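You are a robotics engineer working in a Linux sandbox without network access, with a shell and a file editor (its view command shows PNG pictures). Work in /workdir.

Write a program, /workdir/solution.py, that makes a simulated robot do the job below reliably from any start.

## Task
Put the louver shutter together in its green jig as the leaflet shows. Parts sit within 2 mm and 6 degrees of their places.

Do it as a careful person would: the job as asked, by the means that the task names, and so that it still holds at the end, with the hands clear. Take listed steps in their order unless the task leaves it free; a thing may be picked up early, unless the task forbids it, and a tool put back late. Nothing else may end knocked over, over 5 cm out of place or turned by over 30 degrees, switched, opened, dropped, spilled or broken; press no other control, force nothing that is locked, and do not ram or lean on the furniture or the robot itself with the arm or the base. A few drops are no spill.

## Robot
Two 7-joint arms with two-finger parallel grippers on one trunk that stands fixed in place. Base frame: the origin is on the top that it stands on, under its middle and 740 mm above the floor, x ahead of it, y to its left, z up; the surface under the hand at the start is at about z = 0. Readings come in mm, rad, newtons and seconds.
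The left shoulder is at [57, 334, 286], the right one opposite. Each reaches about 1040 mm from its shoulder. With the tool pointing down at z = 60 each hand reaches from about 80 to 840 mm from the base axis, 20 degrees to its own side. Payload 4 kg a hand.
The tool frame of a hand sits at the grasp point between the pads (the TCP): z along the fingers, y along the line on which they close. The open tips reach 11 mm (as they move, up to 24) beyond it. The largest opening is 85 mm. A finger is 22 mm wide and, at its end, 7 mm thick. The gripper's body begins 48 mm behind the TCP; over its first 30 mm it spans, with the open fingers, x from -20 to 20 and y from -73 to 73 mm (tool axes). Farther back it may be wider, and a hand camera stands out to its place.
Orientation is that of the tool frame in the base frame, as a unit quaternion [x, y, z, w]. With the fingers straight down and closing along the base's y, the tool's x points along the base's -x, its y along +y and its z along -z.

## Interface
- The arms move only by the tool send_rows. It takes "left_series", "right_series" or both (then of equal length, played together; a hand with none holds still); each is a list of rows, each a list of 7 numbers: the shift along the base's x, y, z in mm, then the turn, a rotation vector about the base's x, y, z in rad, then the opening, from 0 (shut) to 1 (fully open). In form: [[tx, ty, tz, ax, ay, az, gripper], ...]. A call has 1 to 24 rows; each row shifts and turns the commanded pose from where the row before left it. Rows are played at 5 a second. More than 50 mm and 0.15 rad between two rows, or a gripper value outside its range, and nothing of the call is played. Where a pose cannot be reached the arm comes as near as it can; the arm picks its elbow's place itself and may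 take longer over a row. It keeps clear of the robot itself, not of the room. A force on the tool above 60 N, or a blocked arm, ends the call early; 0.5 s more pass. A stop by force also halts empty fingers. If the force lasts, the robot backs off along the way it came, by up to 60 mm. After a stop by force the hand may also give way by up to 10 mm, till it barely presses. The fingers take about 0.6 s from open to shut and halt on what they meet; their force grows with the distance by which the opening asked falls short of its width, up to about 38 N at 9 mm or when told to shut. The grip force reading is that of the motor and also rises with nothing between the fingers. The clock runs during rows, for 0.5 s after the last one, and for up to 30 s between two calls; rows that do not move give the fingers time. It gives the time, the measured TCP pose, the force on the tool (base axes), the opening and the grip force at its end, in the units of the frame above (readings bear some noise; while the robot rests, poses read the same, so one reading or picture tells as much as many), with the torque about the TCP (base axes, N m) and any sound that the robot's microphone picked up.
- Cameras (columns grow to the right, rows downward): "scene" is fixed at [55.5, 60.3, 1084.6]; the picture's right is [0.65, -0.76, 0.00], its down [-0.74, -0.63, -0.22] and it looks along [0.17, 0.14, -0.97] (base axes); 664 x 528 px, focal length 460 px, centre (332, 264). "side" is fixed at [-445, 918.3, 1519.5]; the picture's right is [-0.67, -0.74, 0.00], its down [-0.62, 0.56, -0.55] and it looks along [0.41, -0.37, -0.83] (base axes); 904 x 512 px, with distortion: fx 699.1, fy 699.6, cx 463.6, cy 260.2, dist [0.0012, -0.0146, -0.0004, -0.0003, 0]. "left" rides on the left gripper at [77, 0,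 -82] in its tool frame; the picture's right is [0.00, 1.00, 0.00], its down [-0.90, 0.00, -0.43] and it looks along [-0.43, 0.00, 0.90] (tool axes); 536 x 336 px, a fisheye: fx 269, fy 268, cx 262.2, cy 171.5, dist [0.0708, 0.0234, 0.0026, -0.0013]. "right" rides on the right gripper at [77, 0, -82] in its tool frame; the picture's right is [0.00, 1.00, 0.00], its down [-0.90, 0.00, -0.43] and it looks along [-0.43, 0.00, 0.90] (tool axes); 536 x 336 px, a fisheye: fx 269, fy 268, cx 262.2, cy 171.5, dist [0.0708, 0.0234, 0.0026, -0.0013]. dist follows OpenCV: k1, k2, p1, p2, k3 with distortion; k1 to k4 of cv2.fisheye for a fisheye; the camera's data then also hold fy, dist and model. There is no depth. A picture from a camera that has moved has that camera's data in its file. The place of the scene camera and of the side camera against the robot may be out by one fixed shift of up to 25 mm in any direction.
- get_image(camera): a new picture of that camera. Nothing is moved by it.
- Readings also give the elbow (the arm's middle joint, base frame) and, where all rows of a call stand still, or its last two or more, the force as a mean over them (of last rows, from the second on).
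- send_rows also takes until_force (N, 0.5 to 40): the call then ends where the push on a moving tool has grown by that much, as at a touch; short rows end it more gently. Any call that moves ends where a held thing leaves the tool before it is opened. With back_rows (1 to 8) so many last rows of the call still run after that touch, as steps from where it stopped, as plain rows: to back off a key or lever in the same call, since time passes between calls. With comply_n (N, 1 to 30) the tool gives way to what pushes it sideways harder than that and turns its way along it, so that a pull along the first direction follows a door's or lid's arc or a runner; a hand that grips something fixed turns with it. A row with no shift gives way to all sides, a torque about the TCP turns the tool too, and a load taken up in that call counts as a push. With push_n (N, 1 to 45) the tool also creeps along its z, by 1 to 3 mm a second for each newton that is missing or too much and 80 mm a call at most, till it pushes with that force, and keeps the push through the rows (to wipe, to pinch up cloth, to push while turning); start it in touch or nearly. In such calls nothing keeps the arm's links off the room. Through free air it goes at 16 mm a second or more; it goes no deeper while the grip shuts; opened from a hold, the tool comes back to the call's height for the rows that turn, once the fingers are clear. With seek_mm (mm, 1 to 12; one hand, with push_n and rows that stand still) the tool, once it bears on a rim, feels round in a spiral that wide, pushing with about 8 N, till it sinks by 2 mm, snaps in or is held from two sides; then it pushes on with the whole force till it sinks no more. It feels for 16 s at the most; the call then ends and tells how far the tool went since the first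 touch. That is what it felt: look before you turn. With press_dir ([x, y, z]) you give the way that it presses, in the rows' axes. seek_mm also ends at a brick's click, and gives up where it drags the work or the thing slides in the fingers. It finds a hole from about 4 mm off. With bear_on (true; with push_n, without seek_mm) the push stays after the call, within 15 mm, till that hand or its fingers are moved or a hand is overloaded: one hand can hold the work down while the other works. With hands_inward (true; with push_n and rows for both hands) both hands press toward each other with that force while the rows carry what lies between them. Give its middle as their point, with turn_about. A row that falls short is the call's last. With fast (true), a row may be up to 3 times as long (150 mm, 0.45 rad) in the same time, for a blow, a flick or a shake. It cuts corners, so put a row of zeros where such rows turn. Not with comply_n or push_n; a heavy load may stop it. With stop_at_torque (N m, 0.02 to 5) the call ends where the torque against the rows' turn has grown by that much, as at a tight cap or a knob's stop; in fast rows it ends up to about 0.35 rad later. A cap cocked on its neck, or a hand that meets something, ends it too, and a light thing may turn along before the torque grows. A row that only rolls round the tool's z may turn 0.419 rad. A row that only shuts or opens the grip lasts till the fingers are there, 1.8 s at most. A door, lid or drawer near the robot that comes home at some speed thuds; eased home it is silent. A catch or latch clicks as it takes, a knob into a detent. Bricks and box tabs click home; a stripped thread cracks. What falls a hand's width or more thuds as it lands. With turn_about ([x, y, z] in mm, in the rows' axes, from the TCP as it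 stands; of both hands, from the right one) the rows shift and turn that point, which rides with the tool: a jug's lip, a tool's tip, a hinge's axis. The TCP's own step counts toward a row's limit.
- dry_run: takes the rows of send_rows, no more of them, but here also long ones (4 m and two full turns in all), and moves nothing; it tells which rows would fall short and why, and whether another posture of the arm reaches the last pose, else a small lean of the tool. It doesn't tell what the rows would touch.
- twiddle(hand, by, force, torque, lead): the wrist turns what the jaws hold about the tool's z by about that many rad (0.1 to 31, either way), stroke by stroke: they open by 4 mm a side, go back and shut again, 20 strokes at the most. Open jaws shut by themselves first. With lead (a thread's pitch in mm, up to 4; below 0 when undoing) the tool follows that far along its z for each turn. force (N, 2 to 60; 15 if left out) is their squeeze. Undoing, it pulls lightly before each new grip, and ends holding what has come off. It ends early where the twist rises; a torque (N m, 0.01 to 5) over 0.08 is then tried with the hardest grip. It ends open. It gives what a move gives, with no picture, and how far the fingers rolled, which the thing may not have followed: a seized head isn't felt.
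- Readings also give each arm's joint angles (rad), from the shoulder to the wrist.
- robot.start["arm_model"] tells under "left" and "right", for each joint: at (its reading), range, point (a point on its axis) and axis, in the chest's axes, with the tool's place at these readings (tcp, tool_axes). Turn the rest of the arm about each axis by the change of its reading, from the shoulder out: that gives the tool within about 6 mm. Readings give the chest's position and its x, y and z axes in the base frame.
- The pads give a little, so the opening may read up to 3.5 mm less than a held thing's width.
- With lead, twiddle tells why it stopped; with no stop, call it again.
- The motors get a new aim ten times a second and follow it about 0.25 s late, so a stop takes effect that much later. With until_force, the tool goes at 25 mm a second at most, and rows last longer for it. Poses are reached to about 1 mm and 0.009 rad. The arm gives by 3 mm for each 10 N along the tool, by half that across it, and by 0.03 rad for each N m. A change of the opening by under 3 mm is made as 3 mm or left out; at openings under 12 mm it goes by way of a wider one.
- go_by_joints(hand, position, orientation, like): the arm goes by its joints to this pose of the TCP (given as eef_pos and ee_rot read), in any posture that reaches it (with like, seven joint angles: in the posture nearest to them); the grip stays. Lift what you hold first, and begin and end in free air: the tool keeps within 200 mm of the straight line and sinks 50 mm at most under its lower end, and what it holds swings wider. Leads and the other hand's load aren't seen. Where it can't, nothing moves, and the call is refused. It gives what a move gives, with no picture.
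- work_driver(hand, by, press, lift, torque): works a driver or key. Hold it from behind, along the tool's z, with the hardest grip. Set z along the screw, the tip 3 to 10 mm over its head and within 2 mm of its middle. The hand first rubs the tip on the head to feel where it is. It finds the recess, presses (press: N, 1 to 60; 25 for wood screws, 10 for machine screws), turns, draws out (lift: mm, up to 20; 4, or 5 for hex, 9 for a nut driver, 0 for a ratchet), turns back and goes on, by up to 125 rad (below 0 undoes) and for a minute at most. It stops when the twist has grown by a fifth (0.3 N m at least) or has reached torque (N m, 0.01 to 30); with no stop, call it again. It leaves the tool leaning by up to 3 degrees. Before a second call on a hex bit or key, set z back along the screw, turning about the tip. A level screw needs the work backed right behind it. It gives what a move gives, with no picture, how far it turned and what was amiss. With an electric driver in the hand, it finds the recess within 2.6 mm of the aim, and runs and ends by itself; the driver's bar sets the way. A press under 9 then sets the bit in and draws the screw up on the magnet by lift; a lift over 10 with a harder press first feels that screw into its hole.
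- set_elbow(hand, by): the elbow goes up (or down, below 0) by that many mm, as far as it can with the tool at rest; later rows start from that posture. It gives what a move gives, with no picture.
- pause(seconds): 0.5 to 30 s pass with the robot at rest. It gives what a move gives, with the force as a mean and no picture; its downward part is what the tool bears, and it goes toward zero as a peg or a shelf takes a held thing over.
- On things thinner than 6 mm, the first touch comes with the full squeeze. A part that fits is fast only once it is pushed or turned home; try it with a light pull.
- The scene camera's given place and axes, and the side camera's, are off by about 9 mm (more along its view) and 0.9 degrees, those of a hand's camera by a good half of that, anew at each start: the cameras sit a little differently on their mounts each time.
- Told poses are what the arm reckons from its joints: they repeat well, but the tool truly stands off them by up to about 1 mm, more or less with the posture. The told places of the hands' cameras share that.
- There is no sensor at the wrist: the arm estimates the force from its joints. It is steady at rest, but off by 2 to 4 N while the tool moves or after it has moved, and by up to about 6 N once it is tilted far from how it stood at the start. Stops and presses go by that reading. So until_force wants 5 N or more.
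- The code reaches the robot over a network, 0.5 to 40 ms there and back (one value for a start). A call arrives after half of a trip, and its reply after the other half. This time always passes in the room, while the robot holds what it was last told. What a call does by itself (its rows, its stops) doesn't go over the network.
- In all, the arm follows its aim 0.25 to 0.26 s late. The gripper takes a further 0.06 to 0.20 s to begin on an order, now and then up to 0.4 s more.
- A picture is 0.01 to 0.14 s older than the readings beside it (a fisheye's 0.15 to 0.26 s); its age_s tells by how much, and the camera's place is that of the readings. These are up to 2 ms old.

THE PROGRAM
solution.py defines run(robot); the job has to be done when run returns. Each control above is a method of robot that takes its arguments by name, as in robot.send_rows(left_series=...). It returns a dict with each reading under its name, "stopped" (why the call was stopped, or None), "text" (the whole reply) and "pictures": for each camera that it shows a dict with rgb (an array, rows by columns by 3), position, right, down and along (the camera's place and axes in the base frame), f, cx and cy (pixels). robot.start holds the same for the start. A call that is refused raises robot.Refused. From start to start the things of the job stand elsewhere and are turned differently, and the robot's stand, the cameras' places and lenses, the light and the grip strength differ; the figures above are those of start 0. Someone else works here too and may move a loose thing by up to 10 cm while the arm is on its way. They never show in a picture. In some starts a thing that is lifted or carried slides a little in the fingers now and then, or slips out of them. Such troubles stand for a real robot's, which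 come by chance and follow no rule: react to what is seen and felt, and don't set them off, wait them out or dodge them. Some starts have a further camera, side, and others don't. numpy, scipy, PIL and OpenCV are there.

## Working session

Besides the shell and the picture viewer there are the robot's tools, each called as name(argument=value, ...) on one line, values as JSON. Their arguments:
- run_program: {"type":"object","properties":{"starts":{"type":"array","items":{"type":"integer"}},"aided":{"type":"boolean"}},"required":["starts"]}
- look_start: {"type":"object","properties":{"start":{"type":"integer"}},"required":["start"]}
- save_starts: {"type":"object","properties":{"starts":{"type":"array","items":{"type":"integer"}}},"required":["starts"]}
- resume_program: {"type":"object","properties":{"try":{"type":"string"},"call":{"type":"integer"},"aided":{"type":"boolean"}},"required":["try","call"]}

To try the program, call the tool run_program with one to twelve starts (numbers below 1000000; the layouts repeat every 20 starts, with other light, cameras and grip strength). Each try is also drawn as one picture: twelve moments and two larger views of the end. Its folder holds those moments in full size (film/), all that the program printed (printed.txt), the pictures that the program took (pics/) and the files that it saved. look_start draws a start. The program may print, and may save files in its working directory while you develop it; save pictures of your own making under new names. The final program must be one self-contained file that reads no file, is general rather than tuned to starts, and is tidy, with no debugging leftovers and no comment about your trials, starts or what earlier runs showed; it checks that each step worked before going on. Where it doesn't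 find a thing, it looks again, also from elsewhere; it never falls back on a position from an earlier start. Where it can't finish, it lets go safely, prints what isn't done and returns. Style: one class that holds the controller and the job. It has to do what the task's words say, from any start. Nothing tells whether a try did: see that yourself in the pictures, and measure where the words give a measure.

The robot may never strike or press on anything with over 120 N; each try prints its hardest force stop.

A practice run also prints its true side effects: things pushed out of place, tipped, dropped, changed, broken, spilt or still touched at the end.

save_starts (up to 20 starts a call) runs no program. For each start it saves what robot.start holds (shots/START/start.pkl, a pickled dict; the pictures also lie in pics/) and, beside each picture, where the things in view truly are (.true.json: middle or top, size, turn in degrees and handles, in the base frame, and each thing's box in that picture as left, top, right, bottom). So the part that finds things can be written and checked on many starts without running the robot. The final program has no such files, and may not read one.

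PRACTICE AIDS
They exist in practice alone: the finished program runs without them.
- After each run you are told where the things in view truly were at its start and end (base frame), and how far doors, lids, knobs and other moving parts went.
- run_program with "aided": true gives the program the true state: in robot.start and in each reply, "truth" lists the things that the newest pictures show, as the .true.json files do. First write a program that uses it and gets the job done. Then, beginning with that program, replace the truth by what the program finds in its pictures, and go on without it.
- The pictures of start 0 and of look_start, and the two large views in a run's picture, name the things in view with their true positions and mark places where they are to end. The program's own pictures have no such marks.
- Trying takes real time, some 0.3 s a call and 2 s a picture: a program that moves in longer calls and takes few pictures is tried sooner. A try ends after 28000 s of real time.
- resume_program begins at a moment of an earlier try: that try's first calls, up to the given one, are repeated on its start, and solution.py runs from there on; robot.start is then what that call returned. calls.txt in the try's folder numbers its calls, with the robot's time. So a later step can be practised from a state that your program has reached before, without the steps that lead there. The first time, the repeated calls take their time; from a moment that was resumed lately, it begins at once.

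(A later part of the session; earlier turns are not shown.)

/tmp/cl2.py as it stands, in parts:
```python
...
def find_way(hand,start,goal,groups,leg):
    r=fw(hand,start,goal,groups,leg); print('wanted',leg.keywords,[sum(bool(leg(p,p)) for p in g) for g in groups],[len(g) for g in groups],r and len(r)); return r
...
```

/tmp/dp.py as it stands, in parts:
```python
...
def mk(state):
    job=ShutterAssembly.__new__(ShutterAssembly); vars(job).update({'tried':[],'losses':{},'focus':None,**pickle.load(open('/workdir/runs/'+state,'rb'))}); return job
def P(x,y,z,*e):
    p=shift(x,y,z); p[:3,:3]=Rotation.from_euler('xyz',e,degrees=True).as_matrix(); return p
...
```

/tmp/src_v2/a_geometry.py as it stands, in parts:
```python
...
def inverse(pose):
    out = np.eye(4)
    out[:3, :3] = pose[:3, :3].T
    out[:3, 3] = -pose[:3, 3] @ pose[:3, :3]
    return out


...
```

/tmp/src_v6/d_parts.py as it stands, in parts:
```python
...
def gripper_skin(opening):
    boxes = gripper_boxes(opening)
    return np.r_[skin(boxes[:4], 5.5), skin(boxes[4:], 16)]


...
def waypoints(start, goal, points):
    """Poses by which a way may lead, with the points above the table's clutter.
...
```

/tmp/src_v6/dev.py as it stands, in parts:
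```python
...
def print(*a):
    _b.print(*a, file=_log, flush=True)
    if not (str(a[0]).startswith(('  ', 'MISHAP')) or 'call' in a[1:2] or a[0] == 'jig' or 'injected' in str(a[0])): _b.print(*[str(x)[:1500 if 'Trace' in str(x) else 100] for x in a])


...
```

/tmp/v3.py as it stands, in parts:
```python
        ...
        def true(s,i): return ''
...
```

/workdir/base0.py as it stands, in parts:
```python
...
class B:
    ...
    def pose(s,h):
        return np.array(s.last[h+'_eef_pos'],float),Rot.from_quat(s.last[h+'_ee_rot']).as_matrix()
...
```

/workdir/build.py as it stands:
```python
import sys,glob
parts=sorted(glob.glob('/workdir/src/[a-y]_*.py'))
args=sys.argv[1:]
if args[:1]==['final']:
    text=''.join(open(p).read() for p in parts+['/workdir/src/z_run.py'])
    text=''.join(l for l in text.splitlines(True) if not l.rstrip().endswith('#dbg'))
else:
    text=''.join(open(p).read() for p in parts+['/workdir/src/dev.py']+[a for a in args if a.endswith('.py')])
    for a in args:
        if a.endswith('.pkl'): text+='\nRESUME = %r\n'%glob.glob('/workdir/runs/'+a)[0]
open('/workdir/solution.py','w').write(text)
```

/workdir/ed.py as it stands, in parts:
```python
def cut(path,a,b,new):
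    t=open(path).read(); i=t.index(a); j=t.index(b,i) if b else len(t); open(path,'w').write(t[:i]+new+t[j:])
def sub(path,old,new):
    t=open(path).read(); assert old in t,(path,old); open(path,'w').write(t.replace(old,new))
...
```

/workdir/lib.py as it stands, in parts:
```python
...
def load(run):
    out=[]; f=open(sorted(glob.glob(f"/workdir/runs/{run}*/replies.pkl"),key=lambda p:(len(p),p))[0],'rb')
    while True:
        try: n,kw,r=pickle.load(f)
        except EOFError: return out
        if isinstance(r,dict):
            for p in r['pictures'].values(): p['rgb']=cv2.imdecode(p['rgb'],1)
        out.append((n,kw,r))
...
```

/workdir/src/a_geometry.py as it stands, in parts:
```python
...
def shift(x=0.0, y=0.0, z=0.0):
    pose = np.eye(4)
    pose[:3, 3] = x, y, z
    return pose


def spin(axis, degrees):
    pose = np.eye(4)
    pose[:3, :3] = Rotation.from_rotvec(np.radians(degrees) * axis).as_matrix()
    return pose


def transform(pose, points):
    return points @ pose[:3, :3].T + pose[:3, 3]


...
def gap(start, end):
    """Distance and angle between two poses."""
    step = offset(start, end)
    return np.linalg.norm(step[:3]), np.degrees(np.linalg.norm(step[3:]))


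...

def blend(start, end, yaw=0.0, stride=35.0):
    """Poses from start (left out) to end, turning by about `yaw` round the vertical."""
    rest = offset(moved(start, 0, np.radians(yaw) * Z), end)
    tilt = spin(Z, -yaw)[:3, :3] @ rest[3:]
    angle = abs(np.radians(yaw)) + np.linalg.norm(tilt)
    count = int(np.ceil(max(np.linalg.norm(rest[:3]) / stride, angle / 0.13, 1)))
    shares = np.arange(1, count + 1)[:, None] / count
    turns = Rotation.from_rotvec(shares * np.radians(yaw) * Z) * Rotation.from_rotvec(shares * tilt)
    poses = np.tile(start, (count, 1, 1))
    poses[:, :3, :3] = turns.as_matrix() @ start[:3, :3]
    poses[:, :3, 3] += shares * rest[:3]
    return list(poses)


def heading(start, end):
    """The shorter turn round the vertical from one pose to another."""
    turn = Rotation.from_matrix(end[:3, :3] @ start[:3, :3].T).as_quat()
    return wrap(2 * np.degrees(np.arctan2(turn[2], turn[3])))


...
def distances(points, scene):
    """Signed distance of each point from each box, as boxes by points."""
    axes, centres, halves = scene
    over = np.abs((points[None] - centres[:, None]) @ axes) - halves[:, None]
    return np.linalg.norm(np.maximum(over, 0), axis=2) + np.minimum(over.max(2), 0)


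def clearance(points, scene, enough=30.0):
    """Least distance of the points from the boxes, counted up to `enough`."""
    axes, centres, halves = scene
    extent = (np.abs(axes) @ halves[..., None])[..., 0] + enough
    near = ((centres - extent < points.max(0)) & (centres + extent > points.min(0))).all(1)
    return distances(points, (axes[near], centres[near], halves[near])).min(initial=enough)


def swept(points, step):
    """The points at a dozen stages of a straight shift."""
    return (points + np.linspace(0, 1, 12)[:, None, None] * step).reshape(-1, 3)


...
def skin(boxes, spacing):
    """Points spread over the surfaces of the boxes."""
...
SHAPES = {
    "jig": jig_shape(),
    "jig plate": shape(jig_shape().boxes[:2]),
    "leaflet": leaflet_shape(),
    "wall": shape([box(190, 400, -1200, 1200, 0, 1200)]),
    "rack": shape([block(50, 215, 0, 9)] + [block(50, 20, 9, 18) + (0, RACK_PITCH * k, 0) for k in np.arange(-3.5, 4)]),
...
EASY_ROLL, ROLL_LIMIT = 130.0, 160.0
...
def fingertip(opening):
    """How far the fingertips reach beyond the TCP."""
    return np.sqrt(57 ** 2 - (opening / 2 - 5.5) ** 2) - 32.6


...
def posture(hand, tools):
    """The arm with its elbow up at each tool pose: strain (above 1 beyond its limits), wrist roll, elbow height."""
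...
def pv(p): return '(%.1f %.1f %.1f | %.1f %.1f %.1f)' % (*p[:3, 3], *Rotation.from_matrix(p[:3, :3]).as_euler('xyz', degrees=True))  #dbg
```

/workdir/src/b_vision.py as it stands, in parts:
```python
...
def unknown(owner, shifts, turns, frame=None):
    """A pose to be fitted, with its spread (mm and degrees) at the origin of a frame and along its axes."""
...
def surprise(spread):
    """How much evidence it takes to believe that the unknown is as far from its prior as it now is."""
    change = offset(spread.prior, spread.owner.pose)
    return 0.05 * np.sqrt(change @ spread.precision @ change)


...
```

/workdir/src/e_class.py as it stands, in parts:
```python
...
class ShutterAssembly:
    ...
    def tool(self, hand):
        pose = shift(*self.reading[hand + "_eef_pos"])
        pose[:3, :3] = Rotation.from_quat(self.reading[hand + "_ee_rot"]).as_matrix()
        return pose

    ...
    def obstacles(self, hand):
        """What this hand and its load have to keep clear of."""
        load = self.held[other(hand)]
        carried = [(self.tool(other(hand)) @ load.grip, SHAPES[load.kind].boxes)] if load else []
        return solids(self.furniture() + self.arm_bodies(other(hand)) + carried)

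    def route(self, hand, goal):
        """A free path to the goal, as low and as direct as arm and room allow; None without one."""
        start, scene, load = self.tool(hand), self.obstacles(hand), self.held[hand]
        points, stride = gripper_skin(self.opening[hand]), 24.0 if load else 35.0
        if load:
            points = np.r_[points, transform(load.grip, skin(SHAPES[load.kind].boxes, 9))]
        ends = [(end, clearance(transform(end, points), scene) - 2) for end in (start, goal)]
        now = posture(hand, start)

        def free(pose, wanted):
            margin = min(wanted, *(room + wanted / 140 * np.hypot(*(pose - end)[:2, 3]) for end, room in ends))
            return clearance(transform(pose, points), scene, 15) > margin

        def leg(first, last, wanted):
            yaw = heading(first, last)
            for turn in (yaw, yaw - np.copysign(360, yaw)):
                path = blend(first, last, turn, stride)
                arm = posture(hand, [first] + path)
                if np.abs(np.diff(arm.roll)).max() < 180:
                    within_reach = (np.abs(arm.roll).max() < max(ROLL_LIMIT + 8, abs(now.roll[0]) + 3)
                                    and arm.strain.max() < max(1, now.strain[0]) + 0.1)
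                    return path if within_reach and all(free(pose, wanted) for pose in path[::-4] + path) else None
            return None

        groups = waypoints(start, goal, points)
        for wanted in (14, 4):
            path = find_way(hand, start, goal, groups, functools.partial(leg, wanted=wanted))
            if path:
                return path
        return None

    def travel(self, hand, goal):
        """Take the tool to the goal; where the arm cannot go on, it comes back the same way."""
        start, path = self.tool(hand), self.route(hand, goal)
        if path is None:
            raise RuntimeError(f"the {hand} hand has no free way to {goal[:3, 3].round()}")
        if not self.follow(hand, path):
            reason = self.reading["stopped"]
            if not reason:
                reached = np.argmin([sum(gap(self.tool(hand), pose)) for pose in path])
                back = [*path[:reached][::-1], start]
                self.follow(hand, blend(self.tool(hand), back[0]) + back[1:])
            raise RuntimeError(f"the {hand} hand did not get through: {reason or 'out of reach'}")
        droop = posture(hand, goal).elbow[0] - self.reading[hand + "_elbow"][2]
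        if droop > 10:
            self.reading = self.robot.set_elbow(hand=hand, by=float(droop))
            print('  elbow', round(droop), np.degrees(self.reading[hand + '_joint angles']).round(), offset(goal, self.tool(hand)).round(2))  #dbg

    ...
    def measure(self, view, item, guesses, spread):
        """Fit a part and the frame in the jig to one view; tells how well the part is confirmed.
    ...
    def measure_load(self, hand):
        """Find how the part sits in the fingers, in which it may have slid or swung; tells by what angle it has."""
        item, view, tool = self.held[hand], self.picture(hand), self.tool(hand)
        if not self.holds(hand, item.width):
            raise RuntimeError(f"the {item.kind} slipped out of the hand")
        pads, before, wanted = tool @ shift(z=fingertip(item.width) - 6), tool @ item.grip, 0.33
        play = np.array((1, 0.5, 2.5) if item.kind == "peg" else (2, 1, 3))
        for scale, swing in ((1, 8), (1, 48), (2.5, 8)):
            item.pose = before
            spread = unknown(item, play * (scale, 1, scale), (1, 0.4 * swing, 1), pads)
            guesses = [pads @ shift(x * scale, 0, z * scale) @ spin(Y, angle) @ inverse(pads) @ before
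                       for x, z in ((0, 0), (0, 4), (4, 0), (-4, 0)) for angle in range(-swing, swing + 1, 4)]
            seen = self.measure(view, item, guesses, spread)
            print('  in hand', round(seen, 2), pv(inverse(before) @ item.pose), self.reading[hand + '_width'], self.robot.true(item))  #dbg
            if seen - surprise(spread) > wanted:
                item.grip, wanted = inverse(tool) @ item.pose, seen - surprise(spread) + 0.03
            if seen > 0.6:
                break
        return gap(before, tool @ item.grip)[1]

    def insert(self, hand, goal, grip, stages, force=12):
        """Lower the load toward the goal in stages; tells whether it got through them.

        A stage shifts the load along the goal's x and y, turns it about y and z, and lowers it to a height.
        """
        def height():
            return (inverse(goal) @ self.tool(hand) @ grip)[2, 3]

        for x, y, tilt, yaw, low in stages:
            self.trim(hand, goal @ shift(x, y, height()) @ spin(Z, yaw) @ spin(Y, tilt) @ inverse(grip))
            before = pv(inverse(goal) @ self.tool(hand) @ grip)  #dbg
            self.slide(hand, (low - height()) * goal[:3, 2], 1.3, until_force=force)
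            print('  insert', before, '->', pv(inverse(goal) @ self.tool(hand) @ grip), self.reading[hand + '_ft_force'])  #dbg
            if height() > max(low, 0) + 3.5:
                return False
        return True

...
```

```bash
cd /workdir; cat src/b_vision.py; cat src/dev.py; cat /tmp/dp.py; cat /tmp/evp.py; cat /tmp/evs.py; cat ed.py
```

```text
# ---------------------------------------------------------------- measuring in pictures

def make_view(picture, mount, screens):
    """A hand camera's picture; `screens` are the robot's own bodies in front of it."""
    told = shift(*picture["position"])
    axes = np.c_[picture["right"], picture["down"], picture["along"]]
    told[:3, :3] = Rotation.from_matrix(axes).as_matrix()
    view = Record(rgb=picture["rgb"].astype(np.float32), told=told, mount=mount,
                  drift=Record(pose=np.eye(4)), masks={}, screens=screens, dist=list(picture["dist"]),
                  focal=np.array([picture["f"], picture["fy"]]),
                  centre=np.array([picture["cx"], picture["cy"]]))
    mask_screens(view)
    return view


def camera(view):
    """The told pose of the camera, corrected for its mount and for the arm's error at that picture."""
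    return view.told @ view.mount.pose @ view.drift.pose


def fisheye(view, angles):
    return angles * np.polyval(view.dist[::-1] + [1], angles ** 2)


def project(view, points):
    """The pixels at which points of the base frame appear."""
    local = transform(inverse(camera(view)), points)
    radius = np.hypot(local[..., 0], local[..., 1]) + 1e-9
    angles = np.minimum(np.arctan2(radius, local[..., 2]), 1.5)
    return local[..., :2] * (fisheye(view, angles) / radius)[..., None] * view.focal + view.centre


def sight_ends(view, step):
    """For a grid of every so many pixels, the points where their lines of sight meet the table."""
    height, width = view.rgb.shape[:2]
    pixels = np.stack(np.meshgrid(np.arange(0, width, step), np.arange(0, height, step)), -1)
    flat = (pixels + (step - 1) / 2 - view.centre) / view.focal
    table = np.linspace(0, 1.5, 60)
    angles = np.interp(np.linalg.norm(flat, axis=2, keepdims=True), fisheye(view, table), table)
    rays = np.dstack([unit(flat) * np.sin(angles), np.cos(angles)]) @ camera(view)[:3, :3].T
    eye = camera(view)[:3, 3]
    return eye + rays * (eye[2] / np.maximum(-rays[..., 2:], 0.2))


def mask_screens(view):
    """Note in the view which pixels show the room, and not one of its screens."""
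    ends = sight_ends(view, 4)
    view.blockers = solids(view.screens)
    covered = hidden(camera(view)[:3, 3], ends.reshape(-1, 3), view.blockers, grow=2.0).reshape(ends.shape[:2])
    view.clear = cv2.resize((~covered).astype(np.float32), view.rgb.shape[1::-1])
    view.clear[:3] = view.clear[-3:] = view.clear[:, :3] = view.clear[:, -3:] = 0


def sample(image, pixels):
    """Values of the image at a grid of pixels; zero outside."""
    return cv2.remap(image, pixels.astype(np.float32), None, cv2.INTER_LINEAR)


def visible_edges(view, item, scene):
    """Edge samples of the thing that the view shows apart from their neighbours."""
    eye = camera(view)[:3, 3]
    own_eye = transform(inverse(item.pose), eye)
    edges = peg_outline(own_eye) if item.kind == "peg" else SHAPES[item.kind].edges
    sight = own_eye - edges[:, :3]
    distance = np.linalg.norm(sight, axis=1, keepdims=True)
    facing = (edges[:, 6:12].reshape(-1, 2, 3) @ sight[..., None])[..., 0] / distance
    breadth = facing * edges[:, 12:14] * view.focal[0] / distance
    blurred_crease = (facing.min(1) > 0) & (breadth.min(1) < 3)
    points = transform(item.pose, edges[:, :3])
    pixels = project(view, points)
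    usable = (facing.max(1) > 0.12) & ~blurred_crease
    usable &= ((pixels > 3) & (pixels < np.array(view.clear.shape[::-1]) - 4)).all(1)
    usable[usable] = ~hidden(eye, points[usable], scene)
    doubtful = usable & (sample(view.clear, pixels[None])[0] < 0.99)
    usable[doubtful] = ~hidden(eye, points[doubtful], view.blockers, grow=1.0)
    return edges[usable]


def top_face(item):
    """The one of the thing's own axes that points up most."""
    up = item.pose[2, :3]
    return np.sign(up) * (np.arange(3) == np.abs(up).argmax())


def tinted_face(item, edges):
    """A peg is darker or redder than all around it, a slat's top paler: that face's middle, edges and tints."""
    if item.kind == "peg":
        return item.pose[:3, 3], np.full(len(edges), True), np.array([[-0.18, -0.18, -0.18], [1.5, -1.5, 0]])
    normal = top_face(item)
    bounding = (edges[:, 6:12].reshape(-1, 2, 3) @ normal).max(1) > 0.9
    return transform(item.pose, normal * SLAT[1]), bounding, np.array([[1, 1, -0.8]])


def match_edges(view, item, scene, reach):
    """For each visible edge sample, the picture's edge within `reach` pixels across it."""
    edges = visible_edges(view, item, scene)
    if len(edges) < 3:
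        return None
    points = transform(item.pose, edges[:, :3])
    pixels = project(view, points)
    along = unit(project(view, points + 0.1 * edges[:, 3:6] @ item.pose[:3, :3].T) - pixels)
    across = along[:, ::-1] * [-1, 1]
    steps = np.arange(-reach - 3, reach + 3.01, 0.5)
    lines = pixels[:, None] + across[:, None] * steps[:, None]
    lines = np.clip([lines + side * along[:, None] for side in (-1.5, -0.5, 0.5, 1.5)],
                    0, np.array(view.rgb.shape[1::-1]) - 1)
    profiles = np.mean([sample(view.rgb, grid) for grid in lines], axis=0)
    gain = np.clip(140 / (profiles.mean((1, 2), keepdims=True) + 25), 0.9, 2.2)
    slopes = 2 * gain * gaussian_filter1d(profiles, 1.8, axis=1, order=1)
    light = slopes.mean(2)
    strength = np.sqrt(light ** 2 + 4 * ((slopes - light[..., None]) ** 2).sum(2))
    if item.kind in ("peg", "slat"):
        middle, bounding, tints = tinted_face(item, edges)
        inward = ((project(view, middle) - pixels) * across).sum(1, keepdims=True)
        strength[bounding] = (slopes * np.sign(inward)[..., None] @ tints.T).max(2, initial=0)[bounding]
    peaks = (strength == maximum_filter(strength, (1, 3))) & (np.abs(steps) <= reach)
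    best = (peaks * strength ** 0.5 * np.exp(-(steps / reach) ** 2)).argmax(1).clip(1, len(steps) - 2)
    rows = np.arange(len(edges))
    before, peak, after = (strength[rows, best + k] for k in (-1, 0, 1))
    bend = np.minimum(before - 2 * peak + after, -1e-6)
    error = steps[best] + np.clip(0.25 * (before - after) / bend, -0.5, 0.5)
    weights = np.where(peaks[rows, best] & (peak > 4), np.minimum(peak / 10, 1), 0)
    if item.kind == "peg":  # Blur makes so thin a thing look thinner or thicker all round.
        side = np.sign(inward[:, 0])
        error -= side * np.clip(weights @ (side * error) / (weights.sum() + 1), -0.6, 0.6)
    return Record(view=view, item=item, points=edges[:, :3], tangents=edges[:, 3:6], across=across, error=error,
                  pixels=pixels + error[:, None] * across, weights=weights)


def match_all(views, items, others, reach):
    """The matches of each item in each view; the items and the others may hide edges."""
    matches = []
    for item in items:
        screens = {screen.key: screen for screen in items + others if screen is not item or item.kind != "peg"}
        scene = solids(bodies(screens.values()))
        matches += [match_edges(view, item, scene, reach) for view in views]
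    return [match for match in matches if match]


def unknown(owner, shifts, turns, frame=None):
    """A pose to be fitted, with its spread (mm and degrees) at the origin of a frame and along its axes."""
    frame = shift(*owner.pose[:3, 3]) if frame is None else frame
    lever = np.cross(np.eye(3), (frame - owner.pose)[:3, 3]).T
    local = np.kron(np.eye(2), frame[:3, :3].T) @ np.block([[np.eye(3), lever], [np.zeros((3, 3)), np.eye(3)]])
    spread = np.r_[np.ones(3) * shifts, np.radians(np.ones(3) * turns)]
    return Record(owner=owner, prior=owner.pose, precision=local.T @ np.diag(spread ** -2) @ local)


def sensitivity(match, unknowns):
    """Errors of the matched samples in pixels, and their change with each unknown."""
    view, item = match.view, match.item
    points = transform(item.pose, match.points)
    probes = project(view, points + 0.01 * np.vstack([np.zeros(3), np.eye(3)])[:, None])
    errors = ((probes - match.pixels) * match.across).sum(2)
    slope = (errors[1:] - errors[0]).T / 0.01
    pose = camera(view)
    by_item = np.c_[slope, np.cross(points - item.pose[:3, 3], slope)]
    by_camera = -np.c_[slope @ pose[:3, :3], np.cross(points - pose[:3, 3], slope) @ pose[:3, :3]]
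    columns = [by_item * (u.owner is item) + by_camera * (u.owner is view.mount or u.owner is view.drift)
               for u in unknowns]
    return errors[0], np.hstack(columns)


def fit(views, items, others, unknowns, reaches):
    """Adjust the unknown poses till the edges of the items lie on those of the pictures."""
    for reach in reaches:
        matches = match_all(views, items, others, reach)
        for _ in range(3):
            normal = block_diag(*[u.precision for u in unknowns])
            pull = np.concatenate([u.precision @ offset(u.owner.pose, u.prior) for u in unknowns])
            for match in matches:
                errors, change = sensitivity(match, unknowns)
                weighted = change.T * match.weights / (1 + (4 * errors / reach) ** 2)
                normal += weighted @ change
                pull -= weighted @ errors
            for u, step in zip(unknowns, np.linalg.solve(normal, pull).reshape(-1, 6)):
                u.owner.pose = moved(u.owner.pose, step[:3], step[3:])


def agreement(match):
    """How well the picture confirms each sample, from 0 to 1."""
    return match.weights * np.exp(-(match.error / 1.2) ** 2)


def evidence(views, item, others):
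    """The share of the thing's visible edges that the pictures confirm."""
    votes = [agreement(match) for match in match_all(views, [item], others, 2)]
    return sum(vote.sum() for vote in votes) / (sum(len(vote) for vote in votes) + 5)


def cross_evidence(view, item, others):
    """The same for the edges that tell where a bar is along its length; a half where there are none."""
    votes = [agreement(match)[np.abs(match.tangents[:, 0]) < 0.9] for match in match_all([view], [item], others, 2)]
    return (sum(vote.sum() for vote in votes) + 3) / (sum(len(vote) for vote in votes) + 6)


def surprise(spread):
    """How much evidence it takes to believe that the unknown is as far from its prior as it now is."""
    change = offset(spread.prior, spread.owner.pose)
    return 0.05 * np.sqrt(change @ spread.precision @ change)


def best_fit(view, spread, others, guesses, reaches):
    """Fit the owner of the unknown from each guessed pose and keep the best confirmed result."""
    item, results = spread.owner, []
    for item.pose in guesses:
        fit([view], [item], others, [spread], reaches)
        results.append((evidence([view], item, others) - surprise(spread), item.pose))
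    item.pose = max(results, key=lambda result: result[0])[1]


# ======== development harness (not part of the final file)
import pickle as _pickle, time as _time, traceback as _tb


import builtins as _b
_log = open('log.txt', 'w')


def print(*a):
    _b.print(*a, file=_log, flush=True)
    if not (str(a[0]).startswith(('  ', 'MISHAP')) or 'call' in a[1:2] or a[0] == 'jig' or 'injected' in str(a[0])): _b.print(*[str(x)[:1500 if 'Trace' in str(x) else 100] for x in a])


class _Recorder:
    def __init__(s, robot):
        s._r = robot; s.start = robot.start; s.Refused = robot.Refused; s.n = 0; s.t0 = _time.time(); s.truth = None
        s._f = open('replies.pkl', 'wb'); s._dump('start', {}, robot.start)

    def _dump(s, name, kw, r):
        if isinstance(r, dict):
            r = dict(r)
            r['pictures'] = {k: dict(p, rgb=cv2.imencode('.png', p['rgb'])[1]) for k, p in (r.get('pictures') or {}).items() if k in HANDS}
        _pickle.dump((name, kw, r), s._f); s._f.flush()

    def true(s, item):
        near = [t for t in getattr(s, 'truth', None) or [] if item.kind.split()[-1] in t['name']]
        if not near: return ''
        t = min(near, key=lambda t: np.linalg.norm(item.pose[:3, 3] - t['centre']))
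        d = np.array(t['centre']) - item.pose[:3, 3] + (item.kind == 'hinge stile') * 2.75 * item.pose[:3, 1]
        return 'true-est %s tilt %s' % ((d @ item.pose[:3, :3]).round(1), t['tilt']) if np.linalg.norm(d) < 25 else ''

    def checkpoint(s, job):
        _pickle.dump({k: v for k, v in vars(job).items() if k not in ('robot', 'reading', 'follow', 'grasp')}, open('state_%03d.pkl' % s.n, 'wb'))

    def mishap(s, job):
        s.checkpoint(job); kinds = set(job.missing()) | {i.kind for i in job.held.values() if i}
        print('MISHAP at call', s.n, job.active, pv(job.tool(job.active)), kinds)

    def __getattr__(s, name):
        f = getattr(s._r, name)
        def call(**kw):
            try:
                r = f(**kw)
            except s.Refused as e:
                s._dump(name, kw, 'REFUSED ' + str(e)); print('REFUSED', name, e); raise
            s.n += 1; s._dump(name, kw, r); s.truth = r.get('truth')
            if r.get('stopped'): print('   [%d]' % s.n, r['stopped'][:90])
            return r
        return call


def run(robot):
    rec = _Recorder(robot)
    if 'RESUME' in globals():
        job = ShutterAssembly.__new__(ShutterAssembly)
        vars(job).update({'tried': [], 'losses': {}, 'focus': None, **_pickle.load(open(RESUME, 'rb'))}, robot=rec, reading=robot.start)
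        rec.n = int(RESUME.split('_')[-1][:-4])
        if 'left_eef_pos' not in job.reading:
            job.reading = rec.pause(seconds=0.5)
    else:
        job = ShutterAssembly(rec)
    try:
        experiment(job) if 'experiment' in globals() else job.run()
    except Exception:
        print(_tb.format_exc())
    print('calls', rec.n, 'real', round(_time.time() - rec.t0), 'cpu', round(_time.process_time()), 'robot t', job.reading['t'])
import sys; sys.path.insert(0,'/workdir')
from lib import *
def mk(state):
    job=ShutterAssembly.__new__(ShutterAssembly); vars(job).update({'tried':[],'losses':{},'focus':None,**pickle.load(open('/workdir/runs/'+state,'rb'))}); return job
def P(x,y,z,*e):
    p=shift(x,y,z); p[:3,:3]=Rotation.from_euler('xyz',e,degrees=True).as_matrix(); return p
def dbg(self,item):
    points, fingers = transform(item.pose, outline(item.kind)), gripper_skin(0.0)
    room, own = solids(self.furniture([item])), solids(bodies([item]))
    print('start',clearance(points+2*Z,room))
    for length, angle in itertools.product(PUSH_LENGTHS, range(0, 360, 15)):
        facing = spin(Z, heading(UPRIGHT, self.jig.pose) + angle)
        stroke = np.outer(np.linspace(0, length, 12), facing[:3, 0])[:, None]
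        c=clearance((points + stroke + 2 * Z).reshape(-1, 3), room)
        if c>-1.5:
            p=self.picks(thing(item.kind, moved(item.pose, stroke[-1, 0])), self.any_grips(item.kind, 0), 10)
            print(f'{length}@{angle}:',p and round(p[0].cost,1),end='  ')
    print()
if __name__=='__main__':
    import glob
    job=mk(sys.argv[1]); it=thing('slat',P(231.8,25.2,2.4,95.6,-1.1,-4.9)); it.stray=True; job.loose.append(it)
    print([(i.kind,pv(i.pose)) for i in job.loose+job.fixtures])
    dbg(job,it)
    job=mk('033_start25/state_591.pkl'); it=thing('peg',P(484.1,-67.1,4.8,-147.5,90,0)); job.loose.append(it)
    print([(i.kind,pv(i.pose)) for i in job.loose+job.fixtures if i.kind!='slat'])
    dbg(job,it)
exec(open('/tmp/dp.py').read().split('def dbg')[0])
import builtins
DS=pickle.load(open('/tmp/pegs.pkl','rb'))
def setup(s):
    job=ShutterAssembly.__new__(ShutterAssembly); vars(job).update({'tried':[],'losses':{},**pickle.loads(s['state'])})
    r=dict(s['reply']); r['pictures']={k:dict(p,rgb=cv2.imdecode(p['rgb'],1)) for k,p in r['pictures'].items()}
    class R:
        def pause(_,**k): return s['reading']
        def get_image(_,**k): return r
        def true(_,i): return ''
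    job.robot=R(); job.reading=s['reading']; hand=s['hand']; tool=job.tool(hand)
    job.loose=[i for i in job.loose if i.kind!='peg']
    g=P(*s['grip']); it=thing('peg',tool@inverse(g)); it.grip=inverse(g); it.width=9.7
    job.held={hand:it,other(hand):None}
    a=it.grip[:3,2]; a=a*np.sign(a[2])
    return job,it,tool,round(np.degrees(np.arctan2(a[0],a[2])))
def tip(p): 
    e=transform(p,np.array([[0,0,19.],[0,0,-19.]])); return e[e[:,2].argmin()]
def evaluate(perturb=np.eye(4),show=True,ds=DS,ims=None):
    res=[]; pr=builtins.print
    for k,s in enumerate(ds):
        job,it,tool,lean=setup(s); nominal=it.pose; it.grip=perturb@it.grip; seen=[]
        if abs(nominal[2,2])<0.9: continue
        v=job.picture(s['hand']); job.picture=lambda h:v
        m=job.measure
        job.measure=lambda *a:(seen.append(m(*a)),seen[-1])[1]
        builtins.print=lambda *a,**k:None
        job.measure_load(s['hand']); builtins.print=pr
        p=tool@it.grip; t=s['truth']
        ax=np.c_[unit(tool[:3,0]*[1,1,0]),unit(tool[:3,1]*[1,1,0]),Z]
        dt=(tip(p)-tip(nominal))@ax; dc=(p-nominal)[:3,3]@ax
        tr=(np.array(t['centre'])-nominal[:3,3])@ax if t else np.full(3,np.nan)
        tilt=np.degrees(np.arcsin(p[:3,2]*np.sign(p[2,2])@ax))[:2]
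        res.append([lean,*dt,*dc,*tr,*tilt,seen[-1]])
        if show: print(k,s['run'],s['call'],s['hand'][0],lean,'tip',dt.round(1),'cen',dc.round(1),'true',tr.round(1),'tilt',tilt.round(1),t and t['tilt'],round(seen[-1],2))
        if ims is not None:
            c=project(v,p[:3,3]).astype(int)*4; im=draw(v,[it]+job.seated()[:4],job.things(),4)
            im=np.pad(im,((300,300),(0,0),(0,0)))[c[1]+50:c[1]+450,c[0]-110:c[0]+110].copy(); cv2.putText(im,f'{k} {lean}',(5,20),0,0.7,(255,255,255),2); ims.append(im)
    res=np.array(res)
    for l in sorted(set(res[:,0])):
        q=res[res[:,0]==l]; print('lean',l,len(q),'\n mean',np.nanmean(q,0)[1:],'\n sd  ',np.nanstd(q,0)[1:])
    return res
if __name__=='__main__':
    evaluate()
import sys; sys.path.insert(0,'/workdir')
from lib import *
import builtins
DS=pickle.load(open('/tmp/slats.pkl','rb'))
def setup(s):
    job=ShutterAssembly.__new__(ShutterAssembly); vars(job).update({'tried':[],'losses':{},**pickle.loads(s['state'])})
    r=dict(s['reply']); r['pictures']={k:dict(p,rgb=cv2.imdecode(p['rgb'],1)) for k,p in r['pictures'].items()}
    class R:
        def pause(_,**k): return s['reading']
        def get_image(_,**k): return r
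        def true(_,i): return ''
    job.robot=R(); job.reading=s['reading']; hand=s['hand']; tool=job.tool(hand); t=s['truth']
    job.loose=[i for i in job.loose if i.kind!='slat']
    c=np.array(t['centre']); local=transform(inverse(tool),c)
    g=min((g for g in PARTS['slat'].grips if g.seats),key=lambda g:np.linalg.norm(inverse(g.tool)[:3,3]-local)+ 100*abs((tool@inverse(g.tool))[2,0]))
    it=thing('slat',tool@inverse(g.tool)); it.grip=inverse(g.tool); it.width=5.6
    job.held={hand:it,other(hand):None}
    return job,it,tool,g
def lean(g): return round(np.degrees(np.arcsin(abs(g.tool[0,2]))))
def evaluate(perturb=np.eye(4),show=True,ds=DS):
    res=[]; pr=builtins.print
    for k,s in enumerate(ds):
        job,it,tool,g=setup(s); it.grip=perturb@it.grip; g0=it.grip; seen=[]
        m=job.measure
        job.measure=lambda *a:(seen.append(m(*a)),seen[-1])[1]
        builtins.print=lambda *a,**k:None
        job.measure_load(s['hand']); builtins.print=pr
        p=tool@it.grip; t=s['truth']; d=(np.array(t['centre'])-p[:3,3])@p[:3,:3]
        z=transform(p,outline('slat'))[:,2]
        dz=(t['foot_top_z'][1]-t['foot_top_z'][0])-(z.max()-z.min())
        # sign x toward the camera
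        sx=np.sign((inverse(p)@tool@CAMERA)[0,3]); res.append([d[0]*sx,d[1],d[2],dz,seen[-1],lean(g)])
        if show and (abs(d[0])>1.9 or abs(d[2])>2.2 or abs(dz)>3.5 or seen[-1]<0.5): print(k,s['run'],s['call'],s['hand'],'lean',lean(g),np.round(res[-1],1),round(seen[-1],2),pv(inverse(g0)@it.grip))
    res=np.array(res)
    for l in sorted(set(res[:,5])):
        q=res[res[:,5]==l]; print('lean',l,len(q),'mean',q.mean(0)[:5],'sd',q.std(0)[:5],'bad',(np.abs(q[:,0])>2).sum())
    return res
if __name__=='__main__':
    evaluate()
def cut(path,a,b,new):
    t=open(path).read(); i=t.index(a); j=t.index(b,i) if b else len(t); open(path,'w').write(t[:i]+new+t[j:])
def sub(path,old,new):
    t=open(path).read(); assert old in t,(path,old); open(path,'w').write(t.replace(old,new))
A,B,C,D,E=('/workdir/src/'+n for n in ('a_geometry.py','b_vision.py','c_detect.py','d_parts.py','e_class.py'))
```

```bash
cd /workdir; python3 build.py >/dev/null; cat > /tmp/cl3.py <<'EOF'
exec(open('/tmp/dp.py').read().split('def dbg')[0])
log=load('040_start71'); job=mk('040_start71/state_341.pkl'); grip=inverse(P(-5.9,0,26.3,180,14,180))
it=[t for t in job.loose if (t.kind=='slat' and abs(t.pose[1,3]+304)<5)][0]; job.loose=[t for t in job.loose if t is not it]
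it.grip=grip; it.width=5.6; job.held={'left':it,'right':None}; job.opening['left']=0.0
job.reading=log[356][2]; goal=job.tool('left'); job.reading=log[355][2]; start=job.tool('left')
for i in range(345,358):
    r=log[i][2]
    print(i,log[i][0],[ (k,len(v) if hasattr(v,'__len__') else v) for k,v in log[i][1].items()], np.round(r.get('left_eef_pos',[0]),0), np.round(r.get('right_eef_pos',[0]),0), np.round(r.get('right_elbow',[0]),0))
pts=np.r_[gripper_skin(0.0),transform(grip,skin(SHAPES['slat'].boxes,9))]
sc=job.obstacles('left')
for p in [start,goal]:
    d=distances(transform(p,pts),sc); k=d.min(1).argsort()[:4]
    for n in k: print(pv(p), n, len(d), d[n].min().round(1), sc[1][n].round(), sc[2][n].round(), pts[d[n].argmin()].round())
EOF
python3 /tmp/cl3.py
```

```text
345 pause [('seconds', 0.5)] [ 247. -305.   84.] [ 200. -720.  320.] [ 136. -417.  691.]
346 get_image [('camera', 4)] [0] [0] [0]
347 send_rows [('left_series', 2)] [ 246. -303.   82.] [ 200. -720.  320.] [ 136. -417.  691.]
348 send_rows [('left_series', 2)] [ 245. -304.   82.] [ 200. -720.  320.] [ 136. -417.  691.]
349 send_rows [('left_series', 2)] [ 246. -304.   82.] [ 200. -720.  320.] [ 136. -417.  691.]
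350 send_rows [('left_series', 2)] [ 246. -304.   82.] [ 200. -720.  320.] [ 136. -417.  691.]
351 send_rows [('left_series', 7), ('until_force', 10)] [ 246. -304.   48.] [ 200. -720.  320.] [ 136. -417.  691.]
352 send_rows [('left_series', 3)] [ 246. -304.   48.] [ 200. -720.  320.] [ 136. -417.  691.]
353 pause [('seconds', 0.5)] [ 246. -304.   48.] [ 200. -720.  320.] [ 136. -417.  691.]
354 get_image [('camera', 4)] [0] [0] [0]
355 send_rows [('left_series', 3)] [ 246. -304.   88.] [ 200. -720.  320.] [ 136. -417.  691.]
356 send_rows [('left_series', 14)] [280. -20.  84.] [ 200. -720.  320.] [ 136. -417.  691.]
357 pause [('seconds', 0.5)] [280. -20.  84.] [ 200. -720.  320.] [ 136. -417.  691.]
(245.5 -303.5 87.7 | 179.8 13.7 -179.7) 85 87 -16.1 [  98. -374.  488.] [ 55.  55. 266.] [  40.  -40. -350.]
(245.5 -303.5 87.7 | 179.8 13.7 -179.7) 48 87 9.4 [  58. -330.  250.] [ 54.  52. 250.] [  98.   15. -122.]
(245.5 -303.5 87.7 | 179.8 13.7 -179.7) 41 87 26.6 [ 252. -332.   22.] [68.  3. 13.] [62. -3. 25.]
(245.5 -303.5 87.7 | 179.8 13.7 -179.7) 19 87 30.1 [ 252. -290.   14.] [25. 10.  4.] [-21.   3.  46.]
(280.5 -19.5 84.2 | 139.0 10.7 170.7) 27 87 11.3 [365. -30.  34.] [110.  17.   7.] [-63.  -3.  56.]
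(280.5 -19.5 84.2 | 139.0 10.7 170.7) 23 87 11.4 [208. -30.  34.] [110.  17.   7.] [70. -3. 23.]
(280.5 -19.5 84.2 | 139.0 10.7 170.7) 26 87 25.3 [365. -30.  20.] [150.  17.   7.] [-63.  -3.  56.]
(280.5 -19.5 84.2 | 139.0 10.7 170.7) 22 87 25.4 [208. -30.  20.] [150.  17.   7.] [70. -3. 23.]
```

```bash
cd /workdir; cp -r src /tmp/src_v7; cat > /tmp/e1.py <<'EOF'
import sys; sys.path.insert(0,'/workdir')
from ed import *
sub(A,'''def blend(start, end, yaw=0.0, stride=35.0):
    """Poses from start (left out) to end, turning by about `yaw` round the vertical."""''','''def blend(start, end, yaw=0.0, stride=35.0, split=1):
    """Poses from start (left out) to end, `split` of them to a stride, turning by about `yaw` round the vertical."""''')
sub(A,"count = int(np.ceil(max(np.linalg.norm(rest[:3]) / stride, angle / 0.13, 1)))","count = split * int(np.ceil(max(np.linalg.norm(rest[:3]) / stride, angle / 0.13, 1)))")
cut(A,'def clearance(','def swept','''def clearances(points, scene, enough):
    """Least distance of the points from each box, counted up to `enough`."""
    axes, centres, halves = scene
    extent = (np.abs(axes) @ halves[..., None])[..., 0] + enough
    near = ((centres - extent < points.max(0)) & (centres + extent > points.min(0))).all(1)
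    least = np.full(len(near), float(enough))
    least[near] = distances(points, (axes[near], centres[near], halves[near])).min(1, initial=enough)
    return least


def clearance(points, scene, enough=30.0):
    return clearances(points, scene, enough).min(initial=enough)


''')
cut(E,'    def route(','    def travel(','''    def route(self, hand, goal):
        """A free path to the goal, as low and as direct as arm and room allow; None without one.

        Near its ends it may pass closer to things, and to each as close as the end itself is.
        """
        start, scene, load = self.tool(hand), self.obstacles(hand), self.held[hand]
        points, stride = gripper_skin(self.opening[hand]), 24.0 if load else 35.0
        if load:
            points = np.r_[points, transform(load.grip, skin(SHAPES[load.kind].boxes, 9))]
        ends = [(end, clearances(transform(end, points), scene, 15) - 2) for end in (start, goal)]
        now = posture(hand, start)

        def free(pose, wanted):
            margins = [np.minimum(room, wanted / 2) + wanted / 140 * np.hypot(*(pose - end)[:2, 3])
                       for end, room in ends]
            return (clearances(transform(pose, points), scene, 15) > np.minimum(*margins).clip(max=wanted)).all()

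        def leg(first, last, wanted):
            yaw = heading(first, last)
            for turn in (yaw, yaw - np.copysign(360, yaw)):
                path = blend(first, last, turn, stride, split=2)
                arm = posture(hand, [first] + path)
                if np.abs(np.diff(arm.roll)).max() < 180:
                    within_reach = (np.abs(arm.roll).max() < max(ROLL_LIMIT + 8, abs(now.roll[0]) + 3)
                                    and arm.strain.max() < max(1, now.strain[0]) + 0.1)
                    return within_reach and all(free(pose, wanted) for pose in path[::-8] + path) and path[1::2]
            return None

        groups = waypoints(start, goal, points)
        for wanted in (14, 8, 3):
            path = find_way(hand, start, goal, groups, functools.partial(leg, wanted=wanted))
            if path:
                return path
            print('  no way with', wanted)  #dbg
        return None

''')
EOF
python3 /tmp/e1.py; python3 build.py; python3 /tmp/cl2.py
```

```text
0.5807836055755615
(245.5 -303.5 87.7 | 179.8 13.7 -179.7) [0.33] [93.7] -16.1
(280.5 -19.5 84.2 | 139.0 10.7 170.7) [0.] [99.06] 11.3
(245.5 -303.5 97.7 | 179.8 13.7 -179.7) [0.35] [94.03] -17.9
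(245.5 -303.5 117.7 | 179.8 13.7 -179.7) [0.38] [94.71] -21.5
(245.5 -303.5 147.7 | 179.8 13.7 -179.7) [0.45] [95.74] -26.9
(280.5 -19.5 94.2 | 139.0 10.7 170.7) [0.] [99.51] 21.3
(280.5 -19.5 114.2 | 139.0 10.7 170.7) [0.] [100.42] 30.0
(280.5 -19.5 144.2 | 139.0 10.7 170.7) [0.] [101.86] 30.0
[np.float64(-16.1), np.float64(-6.2), np.float64(5.0), np.float64(19.1), np.float64(25.6), np.float64(17.2), np.float64(15.1), np.float64(14.7), np.float64(24.1), np.float64(21.8), np.float64(19.3), np.float64(13.7), np.float64(11.0), np.float64(11.3), np.float64(11.3)]
[0.33 0.17 0.01 0.   0.   0.   0.   0.   0.   0.   0.   0.   0.   0.   0.  ]
```

```bash
cd /workdir; cat > /tmp/e2.py <<'EOF'
import sys; sys.path.insert(0,'/workdir')
from ed import *
cut(E,'        pads, before, wanted = tool @ shift(z=fingertip','    def insert(self','''        pads, before, wanted = tool @ shift(z=fingertip(item.width) - 6), tool @ item.grip, 0.33
        play = np.array((1, 0.5, 2.5) if item.kind == "peg" else (2, 1, 3))
        for scale, swing in [(1, 8), (2.5, 8)] + [(1, 48)] * (item.kind != "peg"):
            item.pose = before
            spread = unknown(item, play * (scale, 1, scale), (1, 0.4 * swing, 1), pads)
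            guesses = [pads @ shift(x * scale, 0, z * scale) @ spin(Y, angle) @ inverse(pads) @ before
                       for x, z in ((0, 0), (0, 4), (4, 0), (-4, 0)) for angle in range(-swing, swing + 1, 4)]
            seen = self.measure(view, item, guesses, spread)
            print('  in hand', round(seen, 2), pv(inverse(before) @ item.pose), self.reading[hand + '_width'], self.robot.true(item))  #dbg
            if seen - surprise(spread) > wanted:
                item.grip, wanted = inverse(tool) @ item.pose, seen - surprise(spread) + 0.06
            if wanted > 0.55:
                break
        return gap(before, tool @ item.grip)[1]

''')
EOF
python3 /tmp/e2.py; python3 build.py; (python3 /tmp/evp.py | tail -9) & (python3 /tmp/evs.py | tail -8); wait; cat /tmp/v2.py /tmp/v3.py
```

```text
lean -15.0 8 
 mean [-1.06  0.17 -0.47 -0.34  0.18 -0.5   0.86  0.24  0.35  2.13  0.03  0.63] 
 sd   [1.82 0.42 0.53 0.89 0.38 0.5  0.75 0.34 0.3  2.93 0.4  0.11]
lean 0.0 48 
 mean [-0.16  0.1   0.35 -0.12  0.1   0.34  0.04  0.02  0.04  0.09  0.05  0.78] 
 sd   [0.44 0.43 0.59 0.24 0.38 0.59 0.75 0.47 0.46 0.7  0.34 0.06]
lean 15.0 44 
 mean [-0.13  0.03  0.44 -0.03  0.08  0.44  0.27 -0.09  0.    0.31  0.17  0.86] 
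 sd   [0.35 0.43 0.73 0.17 0.35 0.73 0.72 0.4  0.52 0.65 0.45 0.03]
190 033_start27 1041 left lean 14 [-0.8  0.  -0.5  6.8  0.7 14. ] 0.75 (-2.1 -0.1 -0.8 | -0.0 20.4 -0.1)
191 033_start27 1072 left lean 14 [ 0.8  0.7  2.7 -5.3  0.6 14. ] 0.57 (0.1 -0.3 -0.7 | 0.0 2.3 -0.1)
192 033_start27 1086 left lean 14 [-2.8  0.4  4.3 12.   0.6 14. ] 0.61 (3.2 -0.4 -0.8 | -0.2 1.1 -0.3)
193 033_start27 1129 left lean 14 [-0.4  0.7  2.4 -1.5  0.6 14. ] 0.61 (0.3 -0.1 0.1 | -0.0 5.7 -0.0)
194 033_start27 1142 left lean 14 [ 2.7  0.3  2.7 -9.3  0.6 14. ] 0.55 (-1.8 -0.4 -0.6 | -0.2 0.1 -0.2)
lean 14.0 173 mean [ 0.33  0.03  0.21 -0.48  0.77] sd [0.89 0.53 1.65 2.65 0.09] bad 6
lean 20.0 27 mean [ 0.13 -0.13 -0.21 -0.12  0.76] sd [0.72 0.63 1.   1.07 0.06] bad 1
lean 26.0 3 mean [-0.07 -0.76 -1.45  0.06  0.7 ] sd [0.74 0.27 0.72 1.18 0.01] bad 0
import sys; sys.path.insert(0,'/workdir')
from one import *
exec(open('/tmp/dp.py').read().split('def dbg')[0].split('from lib import *')[1])
ims=[]
for i in [358,371,380,396]:
    job,log,view=at('040_start71',345)
    v=view(i); job.picture=lambda h:v; it=thing('slat',np.eye(4)); it.grip=inverse(P(-5.9,0,26.3,180,14,180)); it.width=5.6
    job.loose=[]; job.held={'left':it,'right':None}
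    t=time.time(); print(job.measure_load('left'),time.time()-t); it.pose=job.tool('left')@it.grip
    ims.append(draw(v,[it],job.things(),3)[0:1008,500:1100])
cv2.imwrite('/tmp/a.png',cv2.resize(np.hstack(ims),None,fx=0.6,fy=0.6,interpolation=cv2.INTER_AREA))
exec(open('/tmp/dp.py').read().split('def dbg')[0])
log=load('043_start71')
def at(state):
    job=mk(state)
    class R:
        def pause(s,**k): return log[s.i-1][2]
        def get_image(s,**k): return log[s.i][2]
        def true(s,i): return ''
    job.robot=R()
    def view(i): job.robot.i=i; return job.picture(log[i][1]['camera'])
    return job,view
idx=[i for i in range(60) if log[i][0]=='get_image']; print(idx)
ims=[]
for i in idx[2:5]:
    job,view=at('040_start71/state_341.pkl')
    v=view(i); job.picture=lambda h:v; it=thing('slat',np.eye(4)); it.grip=inverse(P(-5.9,0,26.3,180,14,180)); it.width=5.6
    job.loose=[]; job.held={'left':it,'right':None}; nom=job.tool('left')@it.grip
    t=min((t for t in log[i][2]['truth'] if 'slat' in t['name']),key=lambda t:np.linalg.norm(t['centre']-nom[:3,3]))
    print((t['centre']-nom[:3,3])@nom[:3,:3],{k:t[k] for k in t if k not in('name','box')})
    print(job.measure_load('left')); it.pose=job.tool('left')@it.grip
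    ims.append(draw(v,[it],job.things(),3)[0:1008,500:1100])
cv2.imwrite('/tmp/a.png',cv2.resize(np.hstack(ims),None,fx=0.7,fy=0.7,interpolation=cv2.INTER_AREA))
```

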